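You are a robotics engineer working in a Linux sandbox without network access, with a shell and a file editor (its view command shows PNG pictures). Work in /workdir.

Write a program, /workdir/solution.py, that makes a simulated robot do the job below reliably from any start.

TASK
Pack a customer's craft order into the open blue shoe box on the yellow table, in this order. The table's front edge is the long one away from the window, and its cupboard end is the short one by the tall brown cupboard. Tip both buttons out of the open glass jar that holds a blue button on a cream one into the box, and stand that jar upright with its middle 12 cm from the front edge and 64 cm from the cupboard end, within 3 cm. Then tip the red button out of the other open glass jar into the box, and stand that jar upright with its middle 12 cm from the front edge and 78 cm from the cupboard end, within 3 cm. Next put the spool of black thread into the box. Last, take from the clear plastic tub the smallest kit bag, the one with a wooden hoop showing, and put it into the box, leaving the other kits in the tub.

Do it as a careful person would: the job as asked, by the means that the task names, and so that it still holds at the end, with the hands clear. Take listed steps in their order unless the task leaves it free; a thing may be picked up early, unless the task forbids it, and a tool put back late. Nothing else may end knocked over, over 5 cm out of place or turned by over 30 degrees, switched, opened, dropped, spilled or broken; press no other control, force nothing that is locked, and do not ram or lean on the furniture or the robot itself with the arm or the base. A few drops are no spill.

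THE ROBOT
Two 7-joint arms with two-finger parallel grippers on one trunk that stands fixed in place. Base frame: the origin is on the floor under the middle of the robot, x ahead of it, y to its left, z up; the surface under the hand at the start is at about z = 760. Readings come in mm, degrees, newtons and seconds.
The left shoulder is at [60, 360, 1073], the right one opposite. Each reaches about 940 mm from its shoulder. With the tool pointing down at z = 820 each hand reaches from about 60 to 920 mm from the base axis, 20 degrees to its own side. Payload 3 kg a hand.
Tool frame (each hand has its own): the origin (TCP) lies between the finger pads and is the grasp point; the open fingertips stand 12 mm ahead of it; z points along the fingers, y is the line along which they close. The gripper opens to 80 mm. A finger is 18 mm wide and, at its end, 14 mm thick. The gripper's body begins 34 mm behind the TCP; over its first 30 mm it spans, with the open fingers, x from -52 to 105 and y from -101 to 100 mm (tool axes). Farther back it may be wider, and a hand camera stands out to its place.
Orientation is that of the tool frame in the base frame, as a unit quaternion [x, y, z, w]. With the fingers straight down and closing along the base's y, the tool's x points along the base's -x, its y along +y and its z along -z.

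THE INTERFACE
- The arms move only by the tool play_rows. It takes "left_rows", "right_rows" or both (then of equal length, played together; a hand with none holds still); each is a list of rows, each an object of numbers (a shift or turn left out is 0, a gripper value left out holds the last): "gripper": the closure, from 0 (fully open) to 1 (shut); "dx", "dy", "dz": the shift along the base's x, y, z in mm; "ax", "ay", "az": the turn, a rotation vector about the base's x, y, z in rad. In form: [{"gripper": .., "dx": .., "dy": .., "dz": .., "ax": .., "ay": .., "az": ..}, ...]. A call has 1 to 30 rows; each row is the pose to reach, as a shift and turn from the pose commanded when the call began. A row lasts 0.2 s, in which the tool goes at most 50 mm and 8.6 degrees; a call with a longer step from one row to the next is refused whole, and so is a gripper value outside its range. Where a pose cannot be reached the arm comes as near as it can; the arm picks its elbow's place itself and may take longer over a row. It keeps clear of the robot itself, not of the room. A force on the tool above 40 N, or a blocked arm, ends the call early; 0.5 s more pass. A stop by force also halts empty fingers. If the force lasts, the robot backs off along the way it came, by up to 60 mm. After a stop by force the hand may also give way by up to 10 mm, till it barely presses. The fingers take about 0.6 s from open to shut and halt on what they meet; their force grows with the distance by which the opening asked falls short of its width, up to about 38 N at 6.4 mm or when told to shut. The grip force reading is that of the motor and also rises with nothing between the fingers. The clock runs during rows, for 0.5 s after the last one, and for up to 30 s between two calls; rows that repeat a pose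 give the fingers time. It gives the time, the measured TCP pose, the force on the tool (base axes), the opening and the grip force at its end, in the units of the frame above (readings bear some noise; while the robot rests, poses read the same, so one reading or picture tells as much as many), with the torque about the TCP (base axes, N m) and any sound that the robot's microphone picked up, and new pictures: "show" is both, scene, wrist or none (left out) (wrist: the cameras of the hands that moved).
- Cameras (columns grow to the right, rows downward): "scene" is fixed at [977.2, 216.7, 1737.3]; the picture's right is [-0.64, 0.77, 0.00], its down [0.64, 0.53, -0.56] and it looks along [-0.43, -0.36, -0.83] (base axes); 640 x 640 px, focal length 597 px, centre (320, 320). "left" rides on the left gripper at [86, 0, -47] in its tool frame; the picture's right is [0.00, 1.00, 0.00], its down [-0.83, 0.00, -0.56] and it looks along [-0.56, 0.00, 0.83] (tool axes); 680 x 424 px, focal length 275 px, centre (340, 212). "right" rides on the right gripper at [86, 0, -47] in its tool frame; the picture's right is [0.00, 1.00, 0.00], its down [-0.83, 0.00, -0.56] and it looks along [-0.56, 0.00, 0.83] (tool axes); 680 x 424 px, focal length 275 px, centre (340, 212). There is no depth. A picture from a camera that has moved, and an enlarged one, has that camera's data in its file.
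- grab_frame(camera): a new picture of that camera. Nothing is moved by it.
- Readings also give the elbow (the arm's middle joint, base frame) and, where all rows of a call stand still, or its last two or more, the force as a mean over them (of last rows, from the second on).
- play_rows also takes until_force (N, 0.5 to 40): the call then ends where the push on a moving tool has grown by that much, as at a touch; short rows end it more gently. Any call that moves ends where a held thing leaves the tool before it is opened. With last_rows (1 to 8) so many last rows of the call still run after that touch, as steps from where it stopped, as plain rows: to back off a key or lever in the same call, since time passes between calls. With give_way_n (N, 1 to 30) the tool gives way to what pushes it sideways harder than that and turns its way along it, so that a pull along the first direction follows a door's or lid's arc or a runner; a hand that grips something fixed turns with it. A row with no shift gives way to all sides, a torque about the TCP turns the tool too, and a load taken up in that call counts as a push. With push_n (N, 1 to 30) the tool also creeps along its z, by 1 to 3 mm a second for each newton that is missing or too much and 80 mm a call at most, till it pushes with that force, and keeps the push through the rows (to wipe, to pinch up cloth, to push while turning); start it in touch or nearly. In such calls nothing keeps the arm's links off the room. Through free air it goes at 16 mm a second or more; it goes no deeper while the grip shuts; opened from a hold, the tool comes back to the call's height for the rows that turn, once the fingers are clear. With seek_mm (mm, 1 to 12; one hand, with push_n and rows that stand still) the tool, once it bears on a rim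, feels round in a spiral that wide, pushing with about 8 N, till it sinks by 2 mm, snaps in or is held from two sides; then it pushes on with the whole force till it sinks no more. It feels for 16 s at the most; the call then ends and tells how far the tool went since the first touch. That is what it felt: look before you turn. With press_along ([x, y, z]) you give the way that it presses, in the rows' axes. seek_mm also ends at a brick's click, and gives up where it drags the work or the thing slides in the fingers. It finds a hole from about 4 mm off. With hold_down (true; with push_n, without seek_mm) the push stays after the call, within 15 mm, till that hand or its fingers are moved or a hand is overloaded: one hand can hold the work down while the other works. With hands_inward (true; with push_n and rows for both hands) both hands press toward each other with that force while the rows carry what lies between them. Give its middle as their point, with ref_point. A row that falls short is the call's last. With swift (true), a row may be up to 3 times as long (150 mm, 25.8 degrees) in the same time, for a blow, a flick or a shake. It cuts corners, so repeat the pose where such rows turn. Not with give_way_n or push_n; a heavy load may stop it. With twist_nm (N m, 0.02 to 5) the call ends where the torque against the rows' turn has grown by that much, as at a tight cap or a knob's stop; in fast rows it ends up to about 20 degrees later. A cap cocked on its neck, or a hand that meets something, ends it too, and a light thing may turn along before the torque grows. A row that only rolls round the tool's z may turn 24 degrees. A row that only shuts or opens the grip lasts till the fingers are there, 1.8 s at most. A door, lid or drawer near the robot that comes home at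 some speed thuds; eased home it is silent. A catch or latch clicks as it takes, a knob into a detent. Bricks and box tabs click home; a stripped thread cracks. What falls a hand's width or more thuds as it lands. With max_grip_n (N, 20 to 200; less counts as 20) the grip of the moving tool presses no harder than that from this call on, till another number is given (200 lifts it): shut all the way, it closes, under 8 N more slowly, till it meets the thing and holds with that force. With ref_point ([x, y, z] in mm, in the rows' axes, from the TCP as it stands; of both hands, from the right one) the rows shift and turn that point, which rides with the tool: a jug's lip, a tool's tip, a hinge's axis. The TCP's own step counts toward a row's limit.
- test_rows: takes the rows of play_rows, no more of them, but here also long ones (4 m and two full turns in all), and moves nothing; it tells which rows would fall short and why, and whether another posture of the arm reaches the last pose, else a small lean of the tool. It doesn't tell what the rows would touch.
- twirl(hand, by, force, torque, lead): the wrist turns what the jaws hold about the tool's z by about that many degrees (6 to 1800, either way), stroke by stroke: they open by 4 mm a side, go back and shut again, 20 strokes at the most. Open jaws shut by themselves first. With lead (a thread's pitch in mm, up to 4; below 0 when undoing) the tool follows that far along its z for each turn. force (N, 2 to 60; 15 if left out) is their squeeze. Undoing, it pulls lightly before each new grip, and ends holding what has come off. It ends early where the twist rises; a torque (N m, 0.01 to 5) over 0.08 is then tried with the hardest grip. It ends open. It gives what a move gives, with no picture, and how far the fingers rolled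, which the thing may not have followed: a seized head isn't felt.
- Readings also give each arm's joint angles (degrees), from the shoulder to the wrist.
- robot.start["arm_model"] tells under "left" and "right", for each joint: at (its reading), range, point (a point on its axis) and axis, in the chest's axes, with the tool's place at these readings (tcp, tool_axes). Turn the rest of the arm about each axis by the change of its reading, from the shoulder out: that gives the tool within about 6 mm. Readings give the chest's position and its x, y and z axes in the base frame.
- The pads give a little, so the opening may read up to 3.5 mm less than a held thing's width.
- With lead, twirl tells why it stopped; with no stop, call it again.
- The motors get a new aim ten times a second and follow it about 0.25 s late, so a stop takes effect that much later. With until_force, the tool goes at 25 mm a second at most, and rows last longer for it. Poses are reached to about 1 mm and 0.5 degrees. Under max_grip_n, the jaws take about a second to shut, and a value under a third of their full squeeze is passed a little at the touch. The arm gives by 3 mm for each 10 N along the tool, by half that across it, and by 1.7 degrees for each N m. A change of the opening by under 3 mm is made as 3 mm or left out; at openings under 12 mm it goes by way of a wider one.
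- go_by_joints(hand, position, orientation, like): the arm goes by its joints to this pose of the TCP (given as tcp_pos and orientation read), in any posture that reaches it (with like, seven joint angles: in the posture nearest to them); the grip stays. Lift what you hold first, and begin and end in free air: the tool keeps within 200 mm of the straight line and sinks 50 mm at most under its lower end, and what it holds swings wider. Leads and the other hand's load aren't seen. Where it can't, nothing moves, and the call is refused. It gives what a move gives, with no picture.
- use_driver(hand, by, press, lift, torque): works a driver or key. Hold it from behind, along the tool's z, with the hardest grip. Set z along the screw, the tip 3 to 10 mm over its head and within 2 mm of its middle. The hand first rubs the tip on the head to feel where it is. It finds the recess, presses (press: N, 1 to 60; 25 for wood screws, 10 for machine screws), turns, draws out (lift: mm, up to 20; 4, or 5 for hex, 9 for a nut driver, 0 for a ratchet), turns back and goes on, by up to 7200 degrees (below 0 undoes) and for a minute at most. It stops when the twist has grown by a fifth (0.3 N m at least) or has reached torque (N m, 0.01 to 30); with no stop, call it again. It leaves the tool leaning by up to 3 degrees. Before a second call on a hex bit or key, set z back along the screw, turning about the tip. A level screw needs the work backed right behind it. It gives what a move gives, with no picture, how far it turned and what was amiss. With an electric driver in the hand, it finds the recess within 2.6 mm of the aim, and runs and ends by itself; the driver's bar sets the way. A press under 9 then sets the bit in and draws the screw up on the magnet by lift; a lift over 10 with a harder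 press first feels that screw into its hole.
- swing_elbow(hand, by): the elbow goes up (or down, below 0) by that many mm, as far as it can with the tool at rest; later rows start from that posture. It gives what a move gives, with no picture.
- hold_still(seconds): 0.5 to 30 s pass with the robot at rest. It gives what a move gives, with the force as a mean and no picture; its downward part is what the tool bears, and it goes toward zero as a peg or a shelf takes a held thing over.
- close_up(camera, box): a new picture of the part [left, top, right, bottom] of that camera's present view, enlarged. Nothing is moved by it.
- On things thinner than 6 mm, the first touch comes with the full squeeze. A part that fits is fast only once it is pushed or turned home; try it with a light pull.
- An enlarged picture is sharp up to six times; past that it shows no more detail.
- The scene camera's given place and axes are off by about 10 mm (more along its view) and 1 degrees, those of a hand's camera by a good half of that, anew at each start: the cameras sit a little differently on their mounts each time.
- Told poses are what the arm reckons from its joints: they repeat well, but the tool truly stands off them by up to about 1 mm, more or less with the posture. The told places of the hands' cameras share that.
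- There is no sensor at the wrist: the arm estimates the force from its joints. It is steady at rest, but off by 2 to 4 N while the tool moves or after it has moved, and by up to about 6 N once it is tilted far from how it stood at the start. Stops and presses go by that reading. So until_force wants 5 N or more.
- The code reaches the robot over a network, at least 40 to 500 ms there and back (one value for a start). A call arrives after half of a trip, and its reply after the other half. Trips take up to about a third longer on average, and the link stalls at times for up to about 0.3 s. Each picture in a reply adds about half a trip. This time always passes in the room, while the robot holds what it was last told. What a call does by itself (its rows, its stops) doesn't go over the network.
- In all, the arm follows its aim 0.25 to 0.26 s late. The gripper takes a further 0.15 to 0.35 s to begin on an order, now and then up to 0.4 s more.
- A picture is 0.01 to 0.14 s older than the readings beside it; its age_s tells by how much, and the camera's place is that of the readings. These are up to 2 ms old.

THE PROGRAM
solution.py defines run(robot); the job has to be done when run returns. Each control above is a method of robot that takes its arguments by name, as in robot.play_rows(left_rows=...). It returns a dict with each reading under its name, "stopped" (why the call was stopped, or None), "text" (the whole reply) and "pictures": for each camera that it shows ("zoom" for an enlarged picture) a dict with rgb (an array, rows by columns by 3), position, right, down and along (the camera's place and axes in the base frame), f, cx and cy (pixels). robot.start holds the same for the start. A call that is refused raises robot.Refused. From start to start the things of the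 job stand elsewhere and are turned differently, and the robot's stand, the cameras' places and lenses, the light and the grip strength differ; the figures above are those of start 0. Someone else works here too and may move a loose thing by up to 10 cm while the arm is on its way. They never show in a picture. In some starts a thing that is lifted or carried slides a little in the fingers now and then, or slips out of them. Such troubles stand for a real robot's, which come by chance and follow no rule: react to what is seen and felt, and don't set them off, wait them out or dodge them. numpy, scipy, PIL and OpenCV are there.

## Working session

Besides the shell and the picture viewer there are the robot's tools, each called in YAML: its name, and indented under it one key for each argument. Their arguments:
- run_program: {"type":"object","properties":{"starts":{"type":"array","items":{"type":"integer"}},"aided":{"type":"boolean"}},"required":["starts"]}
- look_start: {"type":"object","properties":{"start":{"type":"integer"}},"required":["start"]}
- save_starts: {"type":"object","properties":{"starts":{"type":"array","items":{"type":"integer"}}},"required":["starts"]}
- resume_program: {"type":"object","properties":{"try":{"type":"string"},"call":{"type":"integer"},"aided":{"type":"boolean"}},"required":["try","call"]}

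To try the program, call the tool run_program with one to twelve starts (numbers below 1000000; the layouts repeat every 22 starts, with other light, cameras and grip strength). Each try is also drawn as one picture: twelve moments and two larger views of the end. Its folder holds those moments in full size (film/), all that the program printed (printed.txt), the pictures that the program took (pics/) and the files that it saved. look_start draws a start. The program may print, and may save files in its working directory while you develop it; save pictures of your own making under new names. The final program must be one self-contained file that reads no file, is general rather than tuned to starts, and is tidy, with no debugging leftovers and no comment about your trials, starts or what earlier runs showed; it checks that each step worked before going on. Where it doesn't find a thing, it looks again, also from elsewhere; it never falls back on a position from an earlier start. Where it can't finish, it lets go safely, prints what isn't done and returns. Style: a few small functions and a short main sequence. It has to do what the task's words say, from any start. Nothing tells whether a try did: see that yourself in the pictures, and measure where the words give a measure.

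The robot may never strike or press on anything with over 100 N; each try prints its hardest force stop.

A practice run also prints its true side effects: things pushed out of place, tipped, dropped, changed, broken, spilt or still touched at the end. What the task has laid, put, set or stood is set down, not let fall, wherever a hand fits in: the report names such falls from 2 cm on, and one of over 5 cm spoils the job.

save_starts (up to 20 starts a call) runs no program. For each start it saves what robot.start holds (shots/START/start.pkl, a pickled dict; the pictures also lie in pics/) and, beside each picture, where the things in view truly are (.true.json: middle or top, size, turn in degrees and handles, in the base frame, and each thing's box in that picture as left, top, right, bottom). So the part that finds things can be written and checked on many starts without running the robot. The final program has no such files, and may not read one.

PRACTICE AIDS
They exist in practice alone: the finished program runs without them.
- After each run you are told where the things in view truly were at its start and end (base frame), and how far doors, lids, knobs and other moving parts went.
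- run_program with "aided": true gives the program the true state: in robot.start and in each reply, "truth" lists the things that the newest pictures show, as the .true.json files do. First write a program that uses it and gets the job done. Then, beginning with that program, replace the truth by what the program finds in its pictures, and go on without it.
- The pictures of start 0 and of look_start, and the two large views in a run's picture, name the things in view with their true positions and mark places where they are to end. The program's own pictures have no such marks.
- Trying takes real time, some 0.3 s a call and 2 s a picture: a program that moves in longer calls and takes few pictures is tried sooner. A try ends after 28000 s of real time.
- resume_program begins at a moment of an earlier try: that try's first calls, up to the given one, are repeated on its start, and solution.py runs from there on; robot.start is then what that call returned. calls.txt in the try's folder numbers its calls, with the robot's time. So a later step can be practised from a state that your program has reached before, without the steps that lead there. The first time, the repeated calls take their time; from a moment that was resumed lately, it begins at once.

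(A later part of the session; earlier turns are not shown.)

```bash
cd /workdir; cat p_motion.py p_job.py
```

```text
"""Packs the craft order into the shoe box. Lengths are in mm and angles in degrees, in the base frame."""
import itertools

import cv2
import numpy as np
from scipy.optimize import differential_evolution, least_squares
from scipy.spatial.transform import Rotation

TABLE = 760.0
CLEAR = TABLE + 225
X, Y, Z = np.eye(3)
EYE = np.array([86.0, 0.0, -47.0])
LENS = np.array([[0, -0.8277, -0.5612], [1, 0, 0], [0, -0.5612, 0.8277]])


class Trouble(Exception):
    """A step went wrong; it may be tried again after a new look."""


# ---------------------------------------------------------------- geometry

def rot(axis, angle):
    return Rotation.from_rotvec(np.radians(angle) * axis / np.linalg.norm(axis)).as_matrix()


def heading(azimuth):
    return rot(Z, azimuth)[:, 0]


def at(point, z):
    return np.array([point[0], point[1], z], float)


def apart(a, b):
    return np.hypot(a[0] - b[0], a[1] - b[1])


def slant(azimuth, lean):
    """Tool axes leaning from straight down towards the azimuth; above 0 the camera is on the low side."""
    return rot(Z, azimuth) @ rot(Y, 180 - lean)


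def view_pose(target, azimuth, lean, distance):
    """Tool pose whose camera sees the target from this distance, leaning so far from straight down."""
    axes = slant(azimuth, lean - 34)
    return np.asarray(target, float) - axes @ (distance * LENS[:, 2] + EYE), axes


def block(*spans):
    ticks = [np.linspace(a, b, int(abs(b - a) // 14) + 2) for a, b in spans]
    return np.stack(np.meshgrid(*ticks), -1).reshape(-1, 3)


def hand_points(gap):
    """The gripper, its camera and the wrist, with their way in, as points in the tool frame."""
    wrist = block((-50, 50), (-50, 50), (-100, -260))
    parts = [block((-22, 22), (-101, 101), (-34, -48)), block((-31, 31), (-102, 102), (-50, -160)),
             block((-52, -30), (-20, 20), (-36, -70)), block((78, 110), (-17, 17), (-50, -146)),
             block((30, 80), (-8, 8), (-75, -100)), wrist[np.hypot(wrist[:, 0], wrist[:, 1]) < 56]]
    for side in (-1, 1):
        parts.append(block((-9, 9), (side * gap / 2, side * (gap / 2 + 14)), (12, -8)))
        parts.append(block((-10, 10), (side * gap / 2, side * (gap / 2 + 26)), (-20, -34)))
    return np.vstack(parts)


# ---------------------------------------------------------------- arms

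class Linkage:
    """One arm's joints, to choose postures that stay well inside their ranges."""

    def __init__(self, start, side):
        model, chest = start["arm_model"][side], np.array(start["chest position"])
        self.zero, self.tool = np.array(model["at"]), np.array(model["tool_axes"]).T
        self.low, self.high = np.array(model["range"]).T
        self.points, self.tcp = model["point"] + chest, model["tcp"] + chest
        self.axes = model["axis"] / np.linalg.norm(model["axis"], axis=1, keepdims=True)

    def forward(self, joints):
        turn, shift, points, axes = np.eye(3)[None], np.zeros((len(joints), 3)), [], []
        for point, axis, angle in zip(self.points, self.axes, np.radians(joints - self.zero).T):
            points.append(turn @ point + shift)
            turn = turn @ Rotation.from_rotvec(np.outer(angle, axis)).as_matrix()
            axes.append(turn @ axis)
            shift = points[-1] - turn @ point
        return turn @ self.tcp + shift, turn @ self.tool, np.stack(points, 1), np.stack(axes, 1)

    def posture(self, position, tool, near):
        """Joint angles for the pose with the elbow high, or None where it is out of reach."""
        seeds = itertools.product((-40, 0, 40), [35], (-30, 0, 30), [110], (-110, 0, 110), [60], (-160, -45, 70))
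        joints = np.array([near, *seeds], float)
        for _ in range(30):
            tcp, turn, points, axes = self.forward(joints)
            miss = np.hstack([(position - tcp) / 300, Rotation.from_matrix(tool @ turn.mT).as_rotvec()])
            rates = np.concatenate([np.cross(axes, tcp[:, None] - points) / 300, axes], 2)
            step = np.degrees(rates @ np.linalg.solve(rates.mT @ rates + 1e-3 * np.eye(6), miss[..., None]))[..., 0]
            step /= np.maximum(1, np.abs(step).max(1, keepdims=True) / 25)
            joints = np.clip(joints + step, self.low + [8, 8, 8, 32, 8, 8, 8], self.high - 8)
        margin = np.minimum(joints - self.low, self.high - joints).min(1)
        merit = np.minimum(margin, 30) + points[:, 3, 2] / 8 - np.abs(joints - near).mean(1) / 4
        merit[np.linalg.norm(miss, axis=1) > 0.004] = -np.inf
        return joints[np.argmax(merit)] if np.isfinite(merit.max()) else None


class Arm:
    def __init__(self, robot, side):
        self.robot, self.side, self.linkage = robot, side, Linkage(robot.start, side)
        self.sign = 1 if side == "left" else -1
        self.mount, self.balance, self.thuds = np.zeros(6), 0.0, 0
        self.load = self.source = None
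        self.read(robot.start)

    def read(self, reply):
        self.position = np.array(reply[self.side + "_tcp_pos"])
        self.axes = Rotation.from_quat(reply[self.side + "_orientation"]).as_matrix()
        self.gap, self.joints = reply[self.side + "_finger_gap"], np.array(reply[self.side + "_joint angles"])
        self.thuds += reply["text"].count("thud")
        if self.load:
            self.load.pose = np.r_[self.position[:2], self.load.pose[2:]]
        return reply["stopped"]

    def picture(self):
        return self.robot.grab_frame(camera=self.side)["pictures"][self.side]

    def look(self):
        return [View(self.picture(), self.mount, self.balance)]

    def bearing(self, point):
        return np.degrees(np.arctan2(*(point[:3] - self.linkage.points[0])[1::-1]))

    def reaches(self, *poses):
        return all(self.linkage.posture(*pose, self.joints) is not None for pose in poses)

    def play(self, poses, gap=None, **options):
        changes = [(*(position - self.position), *Rotation.from_matrix(axes @ self.axes.T).as_rotvec())
                   for position, axes in poses]
        rows = [dict(zip(("dx", "dy", "dz", "ax", "ay", "az"), map(float, change))) for change in changes]
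        if gap is not None:
            rows[0]["gripper"] = 1 - gap / 80
        return self.read(self.robot.play_rows(**{self.side + "_rows": rows}, **options))

    def glide(self, *way, step=40, **options):
        """Goes straight from pose to pose; returns why it stopped early, if it did."""
        poses = []
        for (p, a), (q, b) in itertools.pairwise([(self.position, self.axes), *way]):
            turn = Rotation.from_matrix(b @ a.T).as_rotvec()
            count = int(max(np.linalg.norm(q - p) / step, np.degrees(np.linalg.norm(turn)) / 8)) + 1
            poses += [(p + (q - p) * t, Rotation.from_rotvec(turn * t).as_matrix() @ a)
                      for t in np.arange(1, count + 1) / count]
        for first in range(0, len(poses), 30):
            if stopped := self.play(poses[first:first + 30], **options):
                return stopped

    def move(self, *way, **options):
        stopped = self.glide(*way, **options)
        position, axes = way[-1]
        off = np.degrees(Rotation.from_matrix(axes @ self.axes.T).magnitude())
        if stopped or np.linalg.norm(position - self.position) > 6 or off > 5:
            raise Trouble(stopped or f"the {self.side} hand fell short")

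    def rise(self, height=CLEAR):
        if self.position[2] < height - 40:
            self.glide((at(self.position, height), self.axes), step=25)

    def travel(self, position, axes):
        """Goes through free air into a good posture."""
        joints = self.linkage.posture(position, axes, self.joints)
        if joints is None:
            raise Trouble(f"the {self.side} hand cannot reach there")
        self.rise()
        try:
            stopped = self.read(self.robot.go_by_joints(
                hand=self.side, position=position.tolist(), like=joints.tolist(),
                orientation=Rotation.from_matrix(axes).as_quat().tolist()))
        except self.robot.Refused:
            return self.move((position, axes))
        if stopped:
            raise Trouble(stopped)

    def grip(self, gap):
        self.load = None
        if abs(gap - self.gap) > 2:
            self.read(self.robot.play_rows(**{self.side + "_rows": [{"gripper": 1 - gap / 80}]}))

    def seize(self, thing, thinnest, thickest):
        """Shuts the fingers, and opens them again unless they hold something of this width."""
        opening = min(self.gap, 80)
        self.grip(0)
        if not thinnest < self.gap < thickest:
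            self.grip(opening)
            raise Trouble("the fingers did not get a proper hold")
        self.load, self.source = thing, (self.position, self.axes)

    def holds(self):
        return self.load is not None and self.gap > 0.5

    def set_down(self, position, axes, opening):
        """Lowers the load till it stands, at about this pose; the fingers sink a little as they open, to unhook."""
        self.move((position + 35 * Z, axes), step=25)
        self.glide((position - 12 * Z, axes), step=5, until_force=6)
        if self.position[2] > position[2] + 22:
            raise Trouble("something lies in the way")
        self.play([(self.position - 2 * Z, self.axes)], opening)
        self.grip(opening)


# ---------------------------------------------------------------- things

class Thing:
    """Something of the job, with the pose (x, y, z, turn, tilt) in which it was seen last.

    Each rest is a way in which it may stand or lie: its model, the least agreement that counts,
    its usual z, turn and tilt, and how far these may differ.
    """

    def __init__(self, name, *rests, radius=0, height=0):
        self.name, self.rests, self.radius, self.height = name, rests, radius, height
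        self.rest, self.pose = rests[0], None

    def spot(self, views, near, reach):
        """Searches within reach of a place, where a weaker match will do; it takes two views to tell rests apart."""
        fits = []
        for rest in self.rests if len(views) > 1 else [self.rest]:
            model, least, usual, play = rest
            spans = [*np.broadcast_to(reach, 2), *play]
            pose, score = locate(views, model, [*near[:2], *usual], spans, self.pose)
            fits.append((score / least, rest, pose))
        match, rest, pose = max(fits, key=lambda fit: fit[0])
        if match < (0.5 if apart(pose, near) < 15 else 1):
            return False
        self.rest, self.pose = rest, pose
        return True

    def room(self, points):
        aside = np.linalg.norm((points - self.pose[:3])[:, :2], axis=1) - self.radius
        return np.maximum(aside, points[:, 2] - TABLE - self.height).min()


class Box(Thing):
    def __init__(self):
        super().__init__("the box", (BOX, 0.52, (TABLE + 116, 90, 0), (0, 90, 0)))
        self.tried = []

    def room(self, points, inside=False):
        """How far the points keep from the box, or from its walls where they are to be inside."""
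        aside = (np.abs((points - self.pose[:3]) @ rot(Z, self.pose[3]))[:, :2] - [156, 96]).max(1)
        return np.maximum(-aside - 4 if inside else aside, points[:, 2] - self.pose[2]).min()

    def has(self, thing):
        return self.room(at(thing.pose, TABLE)[None], inside=True) > 0


class Jar(Thing):
    """Glass is hard to see: a jar is found by its top button, and then by the bright ring round its neck."""

    def __init__(self, name, *colours):
        super().__init__(name, (RING, 0.65, (TABLE + 72, 0, 0), (0, 0, 0)), radius=33, height=88)
        tops = TABLE + 1.5 + 5 * np.arange(len(colours), 0, -1)
        self.contents = self.buttons = [Thing(f"the {colour} button", (BUTTON[colour], 1.2, (top, 0, 0), (0, 0, 0)))
                                        for colour, top in zip(colours, tops)]

    def spot(self, views, near, reach):
        if not self.contents:
            return super().spot(views, near, 105)
        if not self.contents[0].spot(views, near, reach):
            return False
        self.pose = self.contents[0].pose
        return super().spot(views, self.pose, 20)


class Bench:
    """The two arms and the things that they work on."""

    def __init__(self, robot):
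        self.left, self.right = self.arms = Arm(robot, "left"), Arm(robot, "right")
        self.front = Thing("the table's front edge", (EDGE, 0.55, (TABLE, 0, 0), (0, 15, 0)))
        self.end = Thing("the table's cupboard end", (EDGE, 0.55, (TABLE, 90, 0), (0, 15, 0)))
        self.box, self.jars = Box(), (Jar("the first jar", "blue", "cream"), Jar("the second jar", "red"))
        self.spool = Thing("the spool", (SPOOL, 0.72, (TABLE + 21, 0, 0), (0, 0, 0)),
                           (LYING_SPOOL, 0.75, (TABLE + 14, 90, 90), (0, 90, 0)), radius=14, height=43)
        self.kit = Thing("the kit with the hoop", (HOOP, 0.42, (TABLE + 76, 0, 87), (5, 20, 20)),
                         (HOOP, 0.36, (TABLE + 35, 90, 0), (25, 90, 40)),
                         (BACKING, 0.7, (TABLE + 25, 0, 0), (0, 0, 0)))

    def other(self, arm):
        return self.right if arm is self.left else self.left

    def mark(self, from_front, from_end):
        inward, along, _ = rot(Z, self.front.pose[3]).T
        corner = self.front.pose[:3] + along * (along @ (self.end.pose - self.front.pose)[:3])
        return corner + from_front * inward + from_end * along

    def room(self, pose, gap, target):
        """How far a hand in this pose keeps from the things other than its target."""
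        points = pose[0] + hand_points(gap) @ pose[1].T
        return min(thing.room(points) for thing in (self.box, self.spool, *self.jars) if thing is not target)


def scan(arm, swing):
    """Views of the arm's half of the table, which also serve to calibrate its camera."""
    pictures = [arm.robot.start["pictures"][arm.side]]
    for x, y, azimuth, lean in ((580, 280, 45, 15), (750, 200, 0, 38), (610, 180, -50, 25), (540, 380, -45, 12)):
        arm.travel(*view_pose((x, arm.sign * y, TABLE), arm.sign * azimuth + swing, lean, 430 + 2 * abs(swing)))
        pictures.append(arm.picture())
    arm.balance = cloth_balance(pictures)
    arm.mount = mount_error(pictures, arm.balance)
    return [View(picture, arm.mount, arm.balance) for picture in pictures[1:]]


def survey(bench):
    """Searches all that the arms can reach, again from elsewhere while something is missing."""
    missing = {thing: ((650, 0), (300, 550)) for thing in (bench.box, *bench.jars, bench.spool, bench.kit)}
    missing |= {bench.front: ((400, 200), (200, 0)), bench.end: ((560, -550), (0, 300))}
    for swing in (0, 20, -20):
        views = scan(bench.right, swing) + scan(bench.left, swing)
        missing = {thing: area for thing, area in missing.items() if not thing.spot(views, *area)}
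        if not missing:
            return
    raise Trouble("not found: " + ", ".join(thing.name for thing in missing))


def find(arm, thing, azimuths, lean, distance):
    """Looks at the thing along these azimuths; where it isn't seen, from other sides and from farther off."""
    for swing, scale in ((0, 1), (-25, 1.5), (-25, 1), (25, 2), (25, 1)):
        views = []
        for azimuth in azimuths:
            if arm.reaches(pose := view_pose(thing.pose[:3], azimuth + swing, lean, distance * scale)):
                arm.travel(*pose)
                views += arm.look()
        if len(views) == len(azimuths) and thing.spot(views, thing.pose, 130 * scale) and scale == 1:
            return views
    raise Trouble(f"{thing.name} is not to be seen")


def confirm(arm, thing, tolerance, reach=120):
    """Makes sure, just before it matters, that nobody has moved the thing."""
    before = thing.pose
    if not thing.spot(arm.look(), before, reach) or apart(before, thing.pose) > tolerance:
        raise Trouble(f"{thing.name} is not where it was")


def stand_by(arm, box):
    """Takes the idle hand out of the way, to a place from which it watches the box."""
    find(arm, box, [-70 * arm.sign], 48, 660)


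def choose(arm, options):
    """The best of these (merit, pose) that the arm reaches, also from above."""
    for _, (position, axes) in sorted(options, key=lambda option: -option[0]):
        if arm.reaches((position, axes), (at(position, CLEAR), axes)):
            return position, axes
    raise Trouble(f"the {arm.side} hand cannot get there")


# ---------------------------------------------------------------- jars

def neck_hold(bench, jar, place, views=()):
    """A hold on the neck of a jar at this place that leaves the hand room, with its camera over bare cloth."""
    options = []
    for azimuth in range(-125, -39, 5):
        pose = at(place, TABLE + 83) - 2 * heading(azimuth), slant(azimuth, 50)
        under = at(place, TABLE) + block((-150, -70), (-25, 25), (0, 0)) @ rot(Z, azimuth).T
        bare = sum(view.sample("cloth", under[None]).mean() for view in views)
        if (room := bench.room(pose, 80, jar)) > -5:
            options.append((min(room, 20) + 10 * bare - abs(azimuth + 75) / 10, pose))
    return choose(bench.left, options)


def take_jar(bench, jar):
    arm = bench.left
    arm.grip(80)
    position, axes = neck_hold(bench, jar, jar.pose, find(arm, jar, [arm.bearing(jar.pose) - 20], 38, 260))
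    arm.travel(at(position - 75 * axes[:, 2], CLEAR), axes)
    for back in (60, 0):
        arm.move((position - back * axes[:, 2], axes), step=20)
        if jar.contents:
            confirm(arm, jar.contents[0], 15)
    arm.seize(jar, 48, 62)
    arm.move((at(position, CLEAR), axes), step=30)


def tipped(roll):
    """Tool axes that tip a held jar so that its weight never twists it between the pads."""
    lean = np.degrees(np.arctan2(np.tan(np.radians(50)), np.cos(np.radians(roll))))
    return slant(-100, min(lean, 100)) @ rot(Z, -roll)


def pour(bench, jar):
    """Tips the jar over the box, and rocks it until each button has been heard to land."""
    arm, spot = bench.left, at(bench.box.pose, CLEAR) - 55 * heading(bench.box.pose[3])

    def roll(*angles):
        arm.move(*[(spot, tipped(angle)) for angle in angles], step=35)

    roll(0, 30, 60)
    confirm(bench.right, bench.box, 15)
    landed = arm.thuds + len(jar.contents)
    roll(80, 100)
    for _ in range(3):
        if arm.thuds < landed:
            roll(130, 160, 160, 160, 160)
    jar.contents = []
    roll(130, 100, 80, 60, 30, 0)


def stand_jar(bench, jar, goal):
    arm = bench.left
    position, axes = neck_hold(bench, jar, goal)
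    arm.move((at(position, CLEAR), axes), step=35)
    arm.set_down(position, axes, 80)
    arm.move((arm.position - 60 * axes[:, 2], axes), step=20)
    views = find(arm, jar, [-50], 38, 260)
    jar.contents = [button for button in jar.buttons if button.spot(views, jar.pose, 20)]
    if jar.contents or apart(jar.pose, goal) > 15:
        raise Trouble(f"{jar.name} is not yet empty and in its place")


def empty_jar(bench, jar, from_front, from_end):
    stand_by(bench.right, bench.box)
    if not bench.left.holds():
        take_jar(bench, jar)
    if jar.contents:
        pour(bench, jar)
    stand_jar(bench, jar, bench.mark(from_front, from_end))


# ---------------------------------------------------------------- spool

def find_spool(arm, spool):
    find(arm, spool, arm.bearing(spool.pose) + np.array([25, -25]), 36, 300)


def take_spool(bench, arm):
    spool = bench.spool
    arm.grip(64)
    bearing, lying = arm.bearing(spool.pose), spool.pose[4] > 45
    azimuths = spool.pose[3] + np.array([0, 180]) if lying else bearing + np.arange(0, 360, 15)
    options = []
    for azimuth, lean in itertools.product(azimuths, range(-40, 31, 10)):
        pose = spool.pose[:3] + 5 * Z, slant(azimuth, lean)
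        if (room := bench.room(pose, 64, spool)) > 0:
            options.append((min(room, 20) - abs(lean) / 2 + 3 * heading(azimuth) @ heading(bearing), pose))
    position, axes = choose(arm, options)
    arm.travel(at(position, CLEAR), axes)
    arm.move((position + 45 * Z, axes), step=30)
    confirm(arm, spool, 7, reach=16)
    arm.move((position, axes), step=15)
    arm.seize(spool, 10, 34)
    arm.move((at(position, CLEAR), axes), step=30)


def spool_place(bench, arm):
    """A pose low in the box, towards the end that the kit leaves free, with the spool as it stood."""
    box, (source, held) = bench.box, arm.source
    turn, held_lean, hand = box.pose[3], -np.degrees(np.arcsin(held[2, 0])), hand_points(60)
    options = []
    for azimuth, lean, aside in itertools.product((turn - 90, turn + 90), range(-30, 21, 10), range(-56, 57, 4)):
        position = at(box.pose, source[2] + 4) + 50 * heading(turn) + aside * heading(azimuth)
        axes = rot(heading(turn - 90), 14) @ slant(azimuth, lean)
        if (room := box.room(position + hand @ axes.T, inside=True)) > 3:
            fresh = min([30] + [apart(position, tried) for tried in box.tried])
            merit = room + fresh - abs(lean - held_lean) / 4 - abs(aside) / 50 + np.cos(np.radians(azimuth))
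            options.append((merit, (position, axes)))
    return choose(arm, options)


def pack_spool(bench):
    box, spool = bench.box, bench.spool
    arm = min(bench.arms, key=lambda arm: (not arm.holds(), apart(arm.linkage.points[0], spool.pose)))
    stand_by(bench.other(arm), box)
    if not arm.holds():
        find_spool(arm, spool)
        if box.has(spool):
            return
        take_spool(bench, arm)
    find(arm, box, [arm.bearing(box.pose)], 34, 400)
    position, axes = spool_place(bench, arm)
    arm.travel(at(position, CLEAR), axes)
    arm.move((at(position, box.pose[2] + 45), axes), step=25)
    confirm(bench.other(arm), box, 15)
    box.tried.append(position)
    arm.set_down(position, axes, 60)
    find_spool(arm, spool)
    if not box.has(spool):
        raise Trouble("the spool is not in the box")


# ---------------------------------------------------------------- kit

def find_kit(arm, kit):
    find(arm, kit, [-35, 20], 55, 280)


def tip_kit(arm, kit):
    """Draws the bag's top edge forward with the fingertips, so that a finger fits in behind it."""
    frame = rot(Z, kit.pose[3])
    way = [(kit.pose[:3] + frame @ [behind, -6, above], frame @ slant(0, 0))
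           for behind, above in ((-45, 170), (21, 150), (21, 110), (-29, 110), (-29, 170))]
    arm.grip(20)
    arm.travel(*way[0])
    confirm(arm, kit, 12)
    arm.move(*way[1:], step=8)


def take_kit(arm, kit):
    """Pinches the bag above its hoop, with the hand leaning away from the other kits."""
    if kit.pose[4] > 87:
        tip_kit(arm, kit)
        find_kit(arm, kit)
    if not 45 < kit.pose[4] <= 87:
        raise Trouble("the kit does not stand free")
    frame = rot(Z, kit.pose[3])

    def pose(behind, above, lean):
        return kit.pose[:3] + frame @ [behind, -6, above], frame @ rot(Y, -lean) @ slant(90, 0)

    top = 5 - 90 * np.cos(np.radians(kit.pose[4]))
    arm.grip(60)
    arm.travel(*pose(top - 40, 220, 20))
    arm.move(pose(top - 18, 145, 20))
    arm.move(pose(top, 90, 20), step=10)
    arm.seize(kit, 0.5, 8)
    arm.move(pose(8, 140, 12), pose(10, TABLE + 325 - kit.pose[2], 0), step=20)


def lay_kit(bench):
    """Lowers the bag into the box edge on, lays it on its face and draws the finger out from under its top."""
    arm, box = bench.right, bench.box

    def pose(along, height, lean=0, trail=0, twist=0):
        position = at(box.pose, TABLE + height) + rot(Z, box.pose[3]) @ [along, -0.4 * lean, 0]
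        return position, rot(Z, box.pose[3] + twist) @ rot(Y, trail) @ slant(-90, -lean)

    arm.rise(TABLE + 325)
    arm.move(pose(-30, 325, twist=55), step=20)
    confirm(bench.left, box, 15)
    arc = [pose(147 * np.sin(angle) - 140, 17 + 147 * np.cos(angle), 10.4 * angle, 21 * (1.35 - angle))
           for angle in np.linspace(0.3, 1.35, 7)]
    arm.move(pose(-30, 205, twist=55), pose(-70, 200, trail=22), pose(-95, 185, trail=22), *arc, step=20)
    arm.grip(50)
    arm.move(pose(10, 63, 14), step=10)
    arm.grip(80)
    arm.move(pose(42, 63, 14), pose(42, 63, 14), pose(42, 140, 14), step=10)
    bench.kit.pose = np.r_[pose(-80, 20)[0], box.pose[3], 0]


def pack_kit(bench):
    arm, box, kit = bench.right, bench.box, bench.kit
    stand_by(bench.left, box)
    if not arm.holds():
        find_kit(arm, kit)
        if box.has(kit):
            return
        take_kit(arm, kit)
    lay_kit(bench)
    find(arm, kit, [-20, 20], 15, 380)
    if not box.has(kit):
        raise Trouble("the kit is not in the box")


# ---------------------------------------------------------------- the job

def persist(bench, step, *arguments):
    """Does a step; after a mishap it frees the hands and takes the step up again."""
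    for _ in range(5):
        try:
            return step(bench, *arguments)
        except (Trouble, bench.left.robot.Refused) as trouble:
            print("Mishap:", trouble)
            for arm in bench.arms:
                if not arm.holds():
                    arm.grip(max(arm.gap, 40))
                arm.rise()
    raise Trouble


def withdraw(arm):
    """Puts back what the hand still holds, and lifts it clear of the table."""
    try:
        if arm.holds():
            position, axes = arm.source
            arm.move((at(position, max(arm.position[2], CLEAR)), axes))
            arm.set_down(position, axes, min(arm.gap + 30, 80))
        arm.travel(np.array([480, 330 * arm.sign, TABLE + 420]), slant(0, 0))
    except (Trouble, arm.robot.Refused) as trouble:
        print("Mishap:", trouble)


def run(robot):
    bench = Bench(robot)
    steps = [("finding the things", survey),
             ("emptying and standing the first jar", empty_jar, bench.jars[0], 120, 640),
             ("emptying and standing the second jar", empty_jar, bench.jars[1], 120, 780),
             ("packing the spool", pack_spool),
             ("packing the kit", pack_kit)]
    try:
        while steps:
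            persist(bench, *steps[0][1:])
            print("Done:", steps.pop(0)[0])
    except Trouble:
        print("Not done:", "; ".join(step[0] for step in steps))
    for arm in bench.arms:
        withdraw(arm)
```

```bash
cd /workdir; cat p_see.py p_dev.py
```

```text
# ---------------------------------------------------------------- seeing

# Limits of yellowness, warmth and lightness (see View.tones), once the cloth has been balanced to CLOTH.
CLOTH = (0.59, 0.92, 0.0)
COLOURS = {"cloth": ((0.33, 9), (0.3, 9), (-9, 9)), "card": ((-0.14, 0.3), (0.33, 9), (-9, 9)),
           "blue": ((-9, 9), (-9, -0.15), (-1.7, 9)), "red": ((-9, -0.25), (0.45, 9), (-1.1, 9)),
           "white": ((-0.2, 0.25), (-0.25, 0.35), (-0.15, 9)), "black": ((-0.45, 9), (-0.3, 1.05), (-9, -0.95)),
           "wood": ((-0.06, 0.33), (0.33, 9), (-0.9, 9)), "cream": ((-0.2, 0.3), (-0.1, 0.55), (-0.7, 9)),
           "purple": ((-9, -0.4), (-0.1, 0.42), (-9, 9))}


class View:
    """A picture with its camera's corrected place."""

    def __init__(self, picture, mount=np.zeros(6), balance=0.0):
        axes = np.column_stack([picture["right"], picture["down"], picture["along"]])
        self.eye = picture["position"] + axes @ mount[:3]
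        self.axes = axes @ Rotation.from_rotvec(mount[3:] / 300).as_matrix()
        self.focal, self.middle = picture["f"], np.array([picture["cx"], picture["cy"]]) - 0.5
        self.rgb, self.balance, self.cues = picture["rgb"], balance, {}

    def rays(self, pixels):
        return np.column_stack([(pixels - self.middle) / self.focal, np.ones(len(pixels))]) @ self.axes.T

    def on_table(self, pixels):
        rays = self.rays(pixels)
        return self.eye + rays * (TABLE - self.eye[2]) / rays[:, 2:]

    def pixels(self, points):
        seen = (points - self.eye) @ self.axes
        return seen[..., :2] / np.maximum(seen[..., 2:], 1e-3) * self.focal + self.middle

    def tones(self):
        red, green, blue = cv2.split(np.log(cv2.GaussianBlur(self.rgb.astype(np.float32), (0, 0), 0.7) + 4))
        return np.dstack([2.2 * green - 1.2 * red - blue, red - blue, green]) - np.float32(self.balance)

    def cue(self, name):
        """For each pixel, how well it matches a colour, or how much more golden it is than its surroundings."""
        if name not in self.cues and name == "gold":
            gold = self.tones() @ np.float32([-1.8, 0.8, 0])
            self.cues[name] = np.tanh(12 * (gold - cv2.GaussianBlur(gold, (0, 0), 4)))
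        elif name not in self.cues:
            tones, (low, high) = self.tones(), np.float32(COLOURS[name]).T
            self.cues[name] = np.clip(0.5 + np.minimum(tones - low, high - tones) / 0.2, 0, 1).prod(2)
        return self.cues[name]

    def sample(self, name, points):
        return cv2.remap(self.cue(name), np.float32(self.pixels(points)), None, cv2.INTER_LINEAR,
                         borderMode=cv2.BORDER_REPLICATE)


def circles(radii, z=0, count=24):
    turns = np.linspace(0, 2 * np.pi, count, endpoint=False)
    return np.vstack([np.column_stack([r * np.cos(turns), r * np.sin(turns), np.full(count, z)]) for r in radii])


def frames(*margins):
    square = block((-35, 35), (-21, 21), (0, 0))[::2] / [35, 21, 1]
    ends, sides = square[np.abs(square[:, 0]) == 1] * [1, 0.9, 0], square[np.abs(square[:, 1]) == 1] * [0.9, 1, 0]
    return np.vstack([np.vstack([ends, sides]) * [152 + margin, 92 + margin, 0] for margin in margins])


def lines(*margins):
    return np.vstack([block((margin, margin), (-140, 140), (0, 0))[::2] for margin in margins])


# A model lists points about a thing's middle, with the cue that speaks for (+) or against (-) it there.
BOX = [("card", 0.7, frames(-3, -7, -15, -40)), ("blue", -0.7, frames(-3, -7, -15)),
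       ("card", -0.7, frames(3, 7, 15, 40)), ("blue", 0.7, frames(3, 7, 15))]
RING = [("gold", 1, circles([28.7], count=72)), ("gold", -1, circles([23, 34], count=48))]
BUTTON = {colour: [(colour, 1, circles([5, 10], count=12)), (colour, -1.5, circles([19, 26], count=12)),
                   ("cloth", 1, circles([22, 34], count=12)), ("cloth", -1, circles([8], count=12))]
          for colour in ("blue", "cream", "red")}
SPOOL = [("white", 0.5, circles([7, 11], 21, 12)), ("white", -0.5, circles([17, 21], 21, 12)),
         ("black", 0.5, block((-6, 6), (-6, 6), (-12, 0))), ("black", -0.5, circles([26], -6, 16)),
         ("cloth", 0.3, circles([32], 0, 16)), ("cloth", -0.3, circles([5], 0, 8))]
THREAD = block((-10, -10), (-5, 5), (-11, 11))
FLANGES = np.vstack([block((-12, -12), (-4, 4), (z, z)) for z in (-20, 20)])
BESIDE = np.vstack([block((0, 0), (y, y), (-14, 14)) for y in (-22, 22)])
LYING_SPOOL = [("black", 0.5, THREAD), ("black", -0.5, np.vstack([FLANGES, FLANGES * [1, 1, 1.4], BESIDE])),
               ("white", 0.5, FLANGES), ("white", -0.5, np.vstack([THREAD, BESIDE])),
               ("cloth", 0.3, BESIDE), ("cloth", -0.3, np.vstack([THREAD, FLANGES]))]
HOOP = [("wood", 1, circles([54.5, 59, 64], count=36)), ("wood", -1, circles([42, 49.5, 69], count=36))]
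BACKING = [("purple", 1, circles([10, 22, 34], count=12)), ("purple", -1, circles([90]))]
EDGE = [("cloth", 1, lines(1.5, 5, 12, 30)), ("cloth", -1, lines(-1.5, -5, -12, -40, -100))]


def agreement(views, model, poses):
    """How well the model fits at each pose (x, y, z, turn, tilt), in the two pictures that show it best."""
    turned, scores = Rotation.from_euler("ZY", poses[:, 3:], degrees=True).as_matrix().mT, 0
    for cue, weight, points in model:
        placed = points @ turned + poses[:, None, :3]
        scores += weight * np.array([view.sample(cue, placed).mean(1) for view in views])
    return np.sort(scores, 0)[-2:].mean(0)


def locate(views, model, guess, spans, last=None):
    """The pose that fits best within the spans round the guess, and its agreement; the last pose is tried too."""
    low, high = np.subtract(guess, spans), np.add(guess, spans)
    batches = np.random.default_rng(0).uniform(low, high, (8 + 7 * len(views), 1000, 5))
    if last is not None:
        batches[0, 0] = np.clip(last, low, high)
    order = np.argsort(-np.concatenate([agreement(views, model, poses) for poses in batches]))
    best = differential_evolution(
        lambda poses: -agreement(views, model, poses.T), list(zip(low, high)), maxiter=60, tol=0.003, seed=0,
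        init=np.vstack(batches)[order[:60]], recombination=0.9, mutation=(0.2, 0.9),
        polish=False, vectorized=True, updating="deferred")
    return best.x, -best.fun


def cloth_balance(pictures):
    tones = np.vstack([View(picture).tones()[::4, ::4].reshape(-1, 3) for picture in pictures])
    return np.median(tones[(tones[:, 0] > 0.3) & (tones[:, 1] > 0.5)], 0) - CLOTH


def mount_error(pictures, balance):
    """The shift and turn of a hand's camera that makes the cloth's weave coincide in all its pictures."""
    sift, features, pairs = cv2.SIFT_create(3000, contrastThreshold=0.01), [], []
    for picture in pictures:
        cloth = np.uint8(View(picture, balance=balance).cue("cloth") > 0.5)
        keys, looks = sift.detectAndCompute(cv2.cvtColor(picture["rgb"], cv2.COLOR_RGB2GRAY), cloth)
        if len(keys) > 10:
            features.append((picture, np.array([key.pt for key in keys]) - 0.25, looks))
    for (one, spots, looks), (two, other_spots, other_looks) in itertools.combinations(features, 2):
        same = np.array([(a.queryIdx, a.trainIdx) for a, b in cv2.BFMatcher().knnMatch(looks, other_looks, k=2)
                         if a.distance < 0.8 * b.distance], int).reshape(-1, 2)
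        pairs.append((one, spots[same[:, 0]], two, other_spots[same[:, 1]]))

    def misfit(mount):
        return np.concatenate([mount / 20] + [(View(one, mount).on_table(a) - View(two, mount).on_table(b)).ravel()
                                              for one, a, two, b in pairs])

    mount = np.zeros(6)
    for scale in (5, 1.5, 0.5):
        mount = least_squares(misfit, mount, loss="cauchy", f_scale=scale).x
    return mount

# ---- dev hooks
import pickle, sys
KEYS = {'the box': 'shoe box', 'jar': 'tall jam jar', 'button': 'coat button', 'spool': 'thread spool', 'hoop': 'dream catcher kit'}
VERBOSE = []
def note(*a):
    VERBOSE.append(' '.join(map(str, a))); open('log.txt', 'w').write('\n'.join(VERBOSE) + '\n')
class Spy:
    def __init__(s, robot):
        s.robot, s.start, s.Refused, s.n, s.last = robot, robot.start, robot.Refused, 0, robot.start
        Spy.truth = robot.start.get('truth') or []; Spy.all = list(Spy.truth)
        pickle.dump(robot.start, open('00_start.pkl', 'wb'))
    def __getattr__(s, name):
        def call(**kw):
            s.n += 1
            f = sys._getframe(1); names = []
            while f and len(names) < 6:
                if f.f_code.co_name not in ('play', 'glide', 'move', 'travel', 'grip', 'look', 'picture', 'call', 'roll', '<genexpr>', '<lambda>'): names.append(f.f_code.co_name)
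                f = f.f_back
            who = '-'.join(n for n in names[:2][::-1] if n != 'persist')
            try: r = getattr(s.robot, name)(**kw)
            except s.Refused as e:
                note(f'#{s.n} {who} {name} REFUSED {e}'); raise
            if name in ('grab_frame', 'close_up'):
                cam = kw['camera']; T = Spy.truth = r.get('truth') or []; Spy.all += T; side = cam if cam != 'scene' else 'left'; q = s.last
                p, A = np.array(q[side + '_tcp_pos']), Rotation.from_quat(q[side + '_orientation']).as_matrix()
                pickle.dump(dict(pic=r['pictures'][cam if name == 'grab_frame' else 'zoom'], cam=cam, p=p, R=A, gap=q[side + '_finger_gap'], truth=T, mount=ARMS[side].mount, balance=ARMS[side].balance), open(f'{s.n:03d}_{who}.pkl', 'wb'))
                seen = [f"{t['name'].split()[-1]}{[int(x) for x in t['centre']]}".replace(' ', '') + (f"t{t['tilt']}" if t.get('tilt') else '') for t in T if 'centre' in t and any(k in t['name'] for k in ('shoe box', 'jam jar', 'coat button', 'thread spool', 'dream'))]
                seen, s.seen = [x for x in seen if x not in s.__dict__.get('seen', set())], s.__dict__.get('seen', set()) | set(seen)
                note(f'#{s.n} {who} look {cam}', *seen)
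            elif name != 'test_rows':
                s.last = r; h = kw.get('hand') or ('right' if 'right_rows' in kw else 'left')
                note(f"#{s.n} {who} {name[:4]} {h[0]} t={r['time_s']} p={[round(x) for x in r[h + '_tcp_pos']]} Fz={r[h + '_contact_force'][2]} gap={r[h + '_finger_gap']}/{r[h + '_grip_force']} q={[int(x) for x in r[h + '_joint angles']]}".replace(', ', ','), (r['stopped'] or '')[:100], *[l for l in r['text'].split('\n') if 'heard' in l])
            return r
        return call
_locate, _init, _print, ARMS = locate, Arm.__init__, print, {}
def init(self, robot, side): _init(self, robot, side); ARMS[side] = self
Arm.__init__ = init
def print(*a): note('>>', *a); _print(*a)
def locate(views, model, *a):
    pose, score = _locate(views, model, *a)
    name = getattr(sys._getframe(1).f_locals.get('self'), 'name', '?'); key = next((v for k, v in KEYS.items() if k in name), None)
    T = [t for t in (Spy.all if len(views) > 1 else Spy.truth) if t['name'] == key]; err = ''
    if T:
        t = min(T, key=lambda t: apart(t['centre'], pose)); err = f"err={(pose[:2] - t['centre'][:2]).round().astype(int).tolist()}" + (f" dyaw={pose[3] - t['yaw'] % 180:.1f}" if 'box' in name else '')
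    if 'table' in name:
        T = [t for t in Spy.all if t['name'] == 'yellow table']; k = int('end' in name)
        if T: err = f"err={pose[k] - T[0]['top'][k] + (160, 860)[k]:.0f} turn={pose[3]:.1f}"
    note(f'    SPOT {name} {pose.round().astype(int).tolist()} s={score:.2f} {err}'.replace(', ', ','))
    return pose, score
_run = run
def run(robot):
    _run(Spy(robot))
```

```bash
cd /workdir; cat runs/034_start27/log.txt | cut -c1-220 | sed -n 60,100p; grep -l "left the tool" runs/*/log.txt runs/*/printed.txt | head -50; grep -h -B3 "left the tool" runs/*/log.txt | cut -c1-200 | grep -v SPOT | tail -80
```

```text
    SPOT the blue button [649,119,772,0,0] s=1.93 err=[-1,-1]
#42 take_jar-seize play l t=83.9 p=[650,122,844] Fz=4.6 gap=54.7/31.9 q=[5,32,11,114,83,36,-133] 
#43 empty_jar-take_jar play l t=85.7 p=[650,123,985] Fz=0.4 gap=44.5/0.1 q=[5,15,10,119,71,41,-114] stopped in row 5 (left hand): the held thing left the tool; the commanded pose is now the measured o heard: thud
>> Mishap: stopped in row 5 (left hand): the held thing left the tool; the commanded pose is now the measured one
#44 stand_by-find go_b r t=86.5 p=[378,-655,1292] Fz=0.8 gap=79.9/0.1 q=[-21,-18,-22,103,6,98,-111] 
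#45 stand_by-find look right jar[724,94,792]t91 button[712,94,769]t165 button[705,102,772]t166
    SPOT the box [514,-281,876,90,0] s=0.76 err=[2,3] dyaw=-0.6
#46 empty_jar-pour play l t=92.1 p=[514,-336,985] Fz=2.9 gap=0.0/25.3 q=[34,47,25,78,73,33,-52] 
#47 pour-confirm look right
    SPOT the box [514,-281,876,91,0] s=0.67 err=[2,3] dyaw=-0.3
#48 empty_jar-pour play l t=94.7 p=[514,-336,986] Fz=4.2 gap=0.0/25.1 q=[22,58,38,77,99,50,-45] 
#49 empty_jar-pour play l t=97.5 p=[514,-336,984] Fz=3.4 gap=0.0/24.8 q=[20,60,41,76,97,51,13] 
#50 empty_jar-pour play l t=100.3 p=[514,-336,984] Fz=3.4 gap=0.0/25.3 q=[20,61,41,77,97,50,13] 
#51 empty_jar-pour play l t=103.1 p=[514,-337,985] Fz=3.5 gap=0.0/24.8 q=[20,61,42,77,96,50,13] 
#52 empty_jar-pour play l t=108.7 p=[514,-335,985] Fz=1.6 gap=0.0/24.7 q=[41,46,16,76,47,33,-85] 
#53 empty_jar-stand_jar play l t=112.0 p=[505,100,985] Fz=2.6 gap=0.0/24.9 q=[8,-3,15,143,86,37,-122] 
#54 stand_jar-set_down play l t=113.6 p=[506,99,878] Fz=2.6 gap=0.0/24.4 q=[9,12,15,139,100,34,-143] 
#55 stand_jar-set_down play l t=116.2 p=[505,100,831] Fz=2.8 gap=0.0/24.8 q=[9,20,14,136,106,34,-152] 
#56 stand_jar-set_down play l t=117.5 p=[505,100,829] Fz=2.5 gap=79.9/0.1 q=[9,20,14,136,106,34,-152] 
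#57 empty_jar-stand_jar play l t=118.9 p=[493,144,867] Fz=0.2 gap=79.9/0.1 q=[6,10,12,144,98,38,-147] 
#58 find-rise play l t=120.5 p=[493,145,985] Fz=1.0 gap=79.9/0.0 q=[5,-8,12,147,83,41,-124] 
#59 stand_jar-find go_b l t=123.5 p=[459,156,995] Fz=-0.1 gap=79.9/0.1 q=[5,-13,21,145,9,43,-30] 
#60 stand_jar-find look left
    SPOT the first jar [414,142,832,0,0] s=0.32 err=[-276,-108]
#61 stand_jar-find go_b l t=125.4 p=[466,247,1098] Fz=-0.2 gap=79.9/0.0 q=[5,-24,8,140,8,62,-66] 
#62 stand_jar-find look left
    SPOT the first jar [419,150,832,0,0] s=0.26 err=[-271,-100]
#63 stand_jar-find go_b l t=126.9 p=[486,169,996] Fz=1.1 gap=79.9/0.1 q=[8,-9,14,141,7,45,-57] 
#64 stand_jar-find look left
    SPOT the first jar [430,-4,832,0,0] s=0.30 err=[-294,-98]
#65 stand_jar-find go_b l t=129.4 p=[295,199,1200] Fz=0.2 gap=79.9/0.0 q=[18,-54,10,144,8,85,0] 
#66 stand_jar-find look left
    SPOT the first jar [514,21,832,0,0] s=0.21 err=[-210,-73]
#67 stand_jar-find go_b l t=131.6 p=[441,130,995] Fz=1.9 gap=79.9/0.0 q=[17,-13,13,146,4,42,3] 
#68 stand_jar-find look left
    SPOT the first jar [478,73,832,0,0] s=0.24 err=[-246,-21]
>> Mishap: the first jar is not to be seen
#69 stand_by-find go_b r t=132.8 p=[378,-654,1292] Fz=-0.7 gap=79.9/0.0 q=[-20,-18,-22,103,6,98,-111] 
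#70 stand_by-find look right
    SPOT the box [513,-284,876,91,0] s=0.76 err=[1,0] dyaw=-0.3
#71 take_jar-find go_b l t=134.7 p=[459,156,996] Fz=-0.1 gap=79.9/0.1 q=[19,-12,7,145,4,43,-27] 
runs/015_start7/log.txt
runs/022_start15/log.txt
runs/032_start29/log.txt
runs/033_start27/log.txt
runs/034_start27/log.txt
runs/005_start0/printed.txt
runs/008_start3/printed.txt
runs/009_start7/printed.txt
runs/009_start8/printed.txt
runs/015_start7/printed.txt
runs/033_start27/printed.txt
runs/034_start27/printed.txt
#25 take_jar-confirm look left
#26 take_jar-seize play l t=60.8 p=[600,222,842] Fz=-0.5 gap=55.4/23.6 q=[3,24,1,127,83,45,-141] 
#27 empty_jar-take_jar play l t=62.3 p=[600,222,945] Fz=-0.5 gap=0.0/16.9 q=[4,10,0,130,74,48,-128] stopped in row 4 (left hand): the held thing left the tool; the commanded pose is now the measured o
>> Mishap: stopped in row 4 (left hand): the held thing left the tool; the commanded pose is now the measured one
--
#24 run-take_kit play r t=64.4 p=[731,-307,986] Fz=-0.5 gap=50.0/0.0 q=[4,18,0,114,-5,25,-79] 
#25 run-take_kit play r t=68.2 p=[738,-308,920] Fz=0.3 gap=50.0/0.1 q=[4,25,0,114,-6,17,-79] 
#26 seize2-shot look left kit[736,-309,859]
#27 seize2-seize play r t=69.9 p=[738,-308,919] Fz=-1.1 gap=2.2/0.1 q=[4,26,0,114,-6,17,-79] stopped in row 1 (right hand): the held thing left the tool; the commanded pose is now the measured 
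--
#64 pack_spool-confirm look right spool[483,13,914]t21
#65 pack_spool-set_down play l t=124.1 p=[487,11,825] Fz=-0.3 gap=16.3/25.9 q=[33,33,5,106,0,64,43] 
#66 pack_spool-set_down play l t=125.5 p=[488,10,804] Fz=-0.2 gap=0.0/18.6 q=[33,36,5,105,0,62,42] stopped in row 5 (left hand): the held thing left the tool; the commanded pose is now the measured o
--
#44 take_spool-seize play r t=83.6 p=[727,-45,786] Fz=2.3 gap=16.0/32.2 q=[23,55,2,75,-2,48,1] 
#45 run-take_spool play r t=85.5 p=[728,-45,985] Fz=1.1 gap=16.0/32.1 q=[23,39,2,73,-1,67,0] 
#46 run-run go_b r t=89.2 p=[728,-30,985] Fz=-4.1 gap=16.0/32.0 q=[12,52,3,58,45,87,65] 
#47 run-set_down play r t=91.4 p=[727,-30,821] Fz=-4.9 gap=0.0/22.0 q=[13,66,4,56,45,78,57] stopped in row 7 (right hand): the held thing left the tool; the commanded pose is now the measured 
>> FAILED stopped in row 7 (right hand): the held thing left the tool; the commanded pose is now the measured one
--
#41 take_jar-confirm look left
#42 take_jar-seize play l t=83.9 p=[650,122,844] Fz=4.6 gap=54.7/31.9 q=[5,32,11,114,83,36,-133] 
#43 empty_jar-take_jar play l t=85.7 p=[650,123,985] Fz=0.4 gap=44.5/0.1 q=[5,15,10,119,71,41,-114] stopped in row 5 (left hand): the held thing left the tool; the commanded pose is now the measured o
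>> Mishap: stopped in row 5 (left hand): the held thing left the tool; the commanded pose is now the measured one
```

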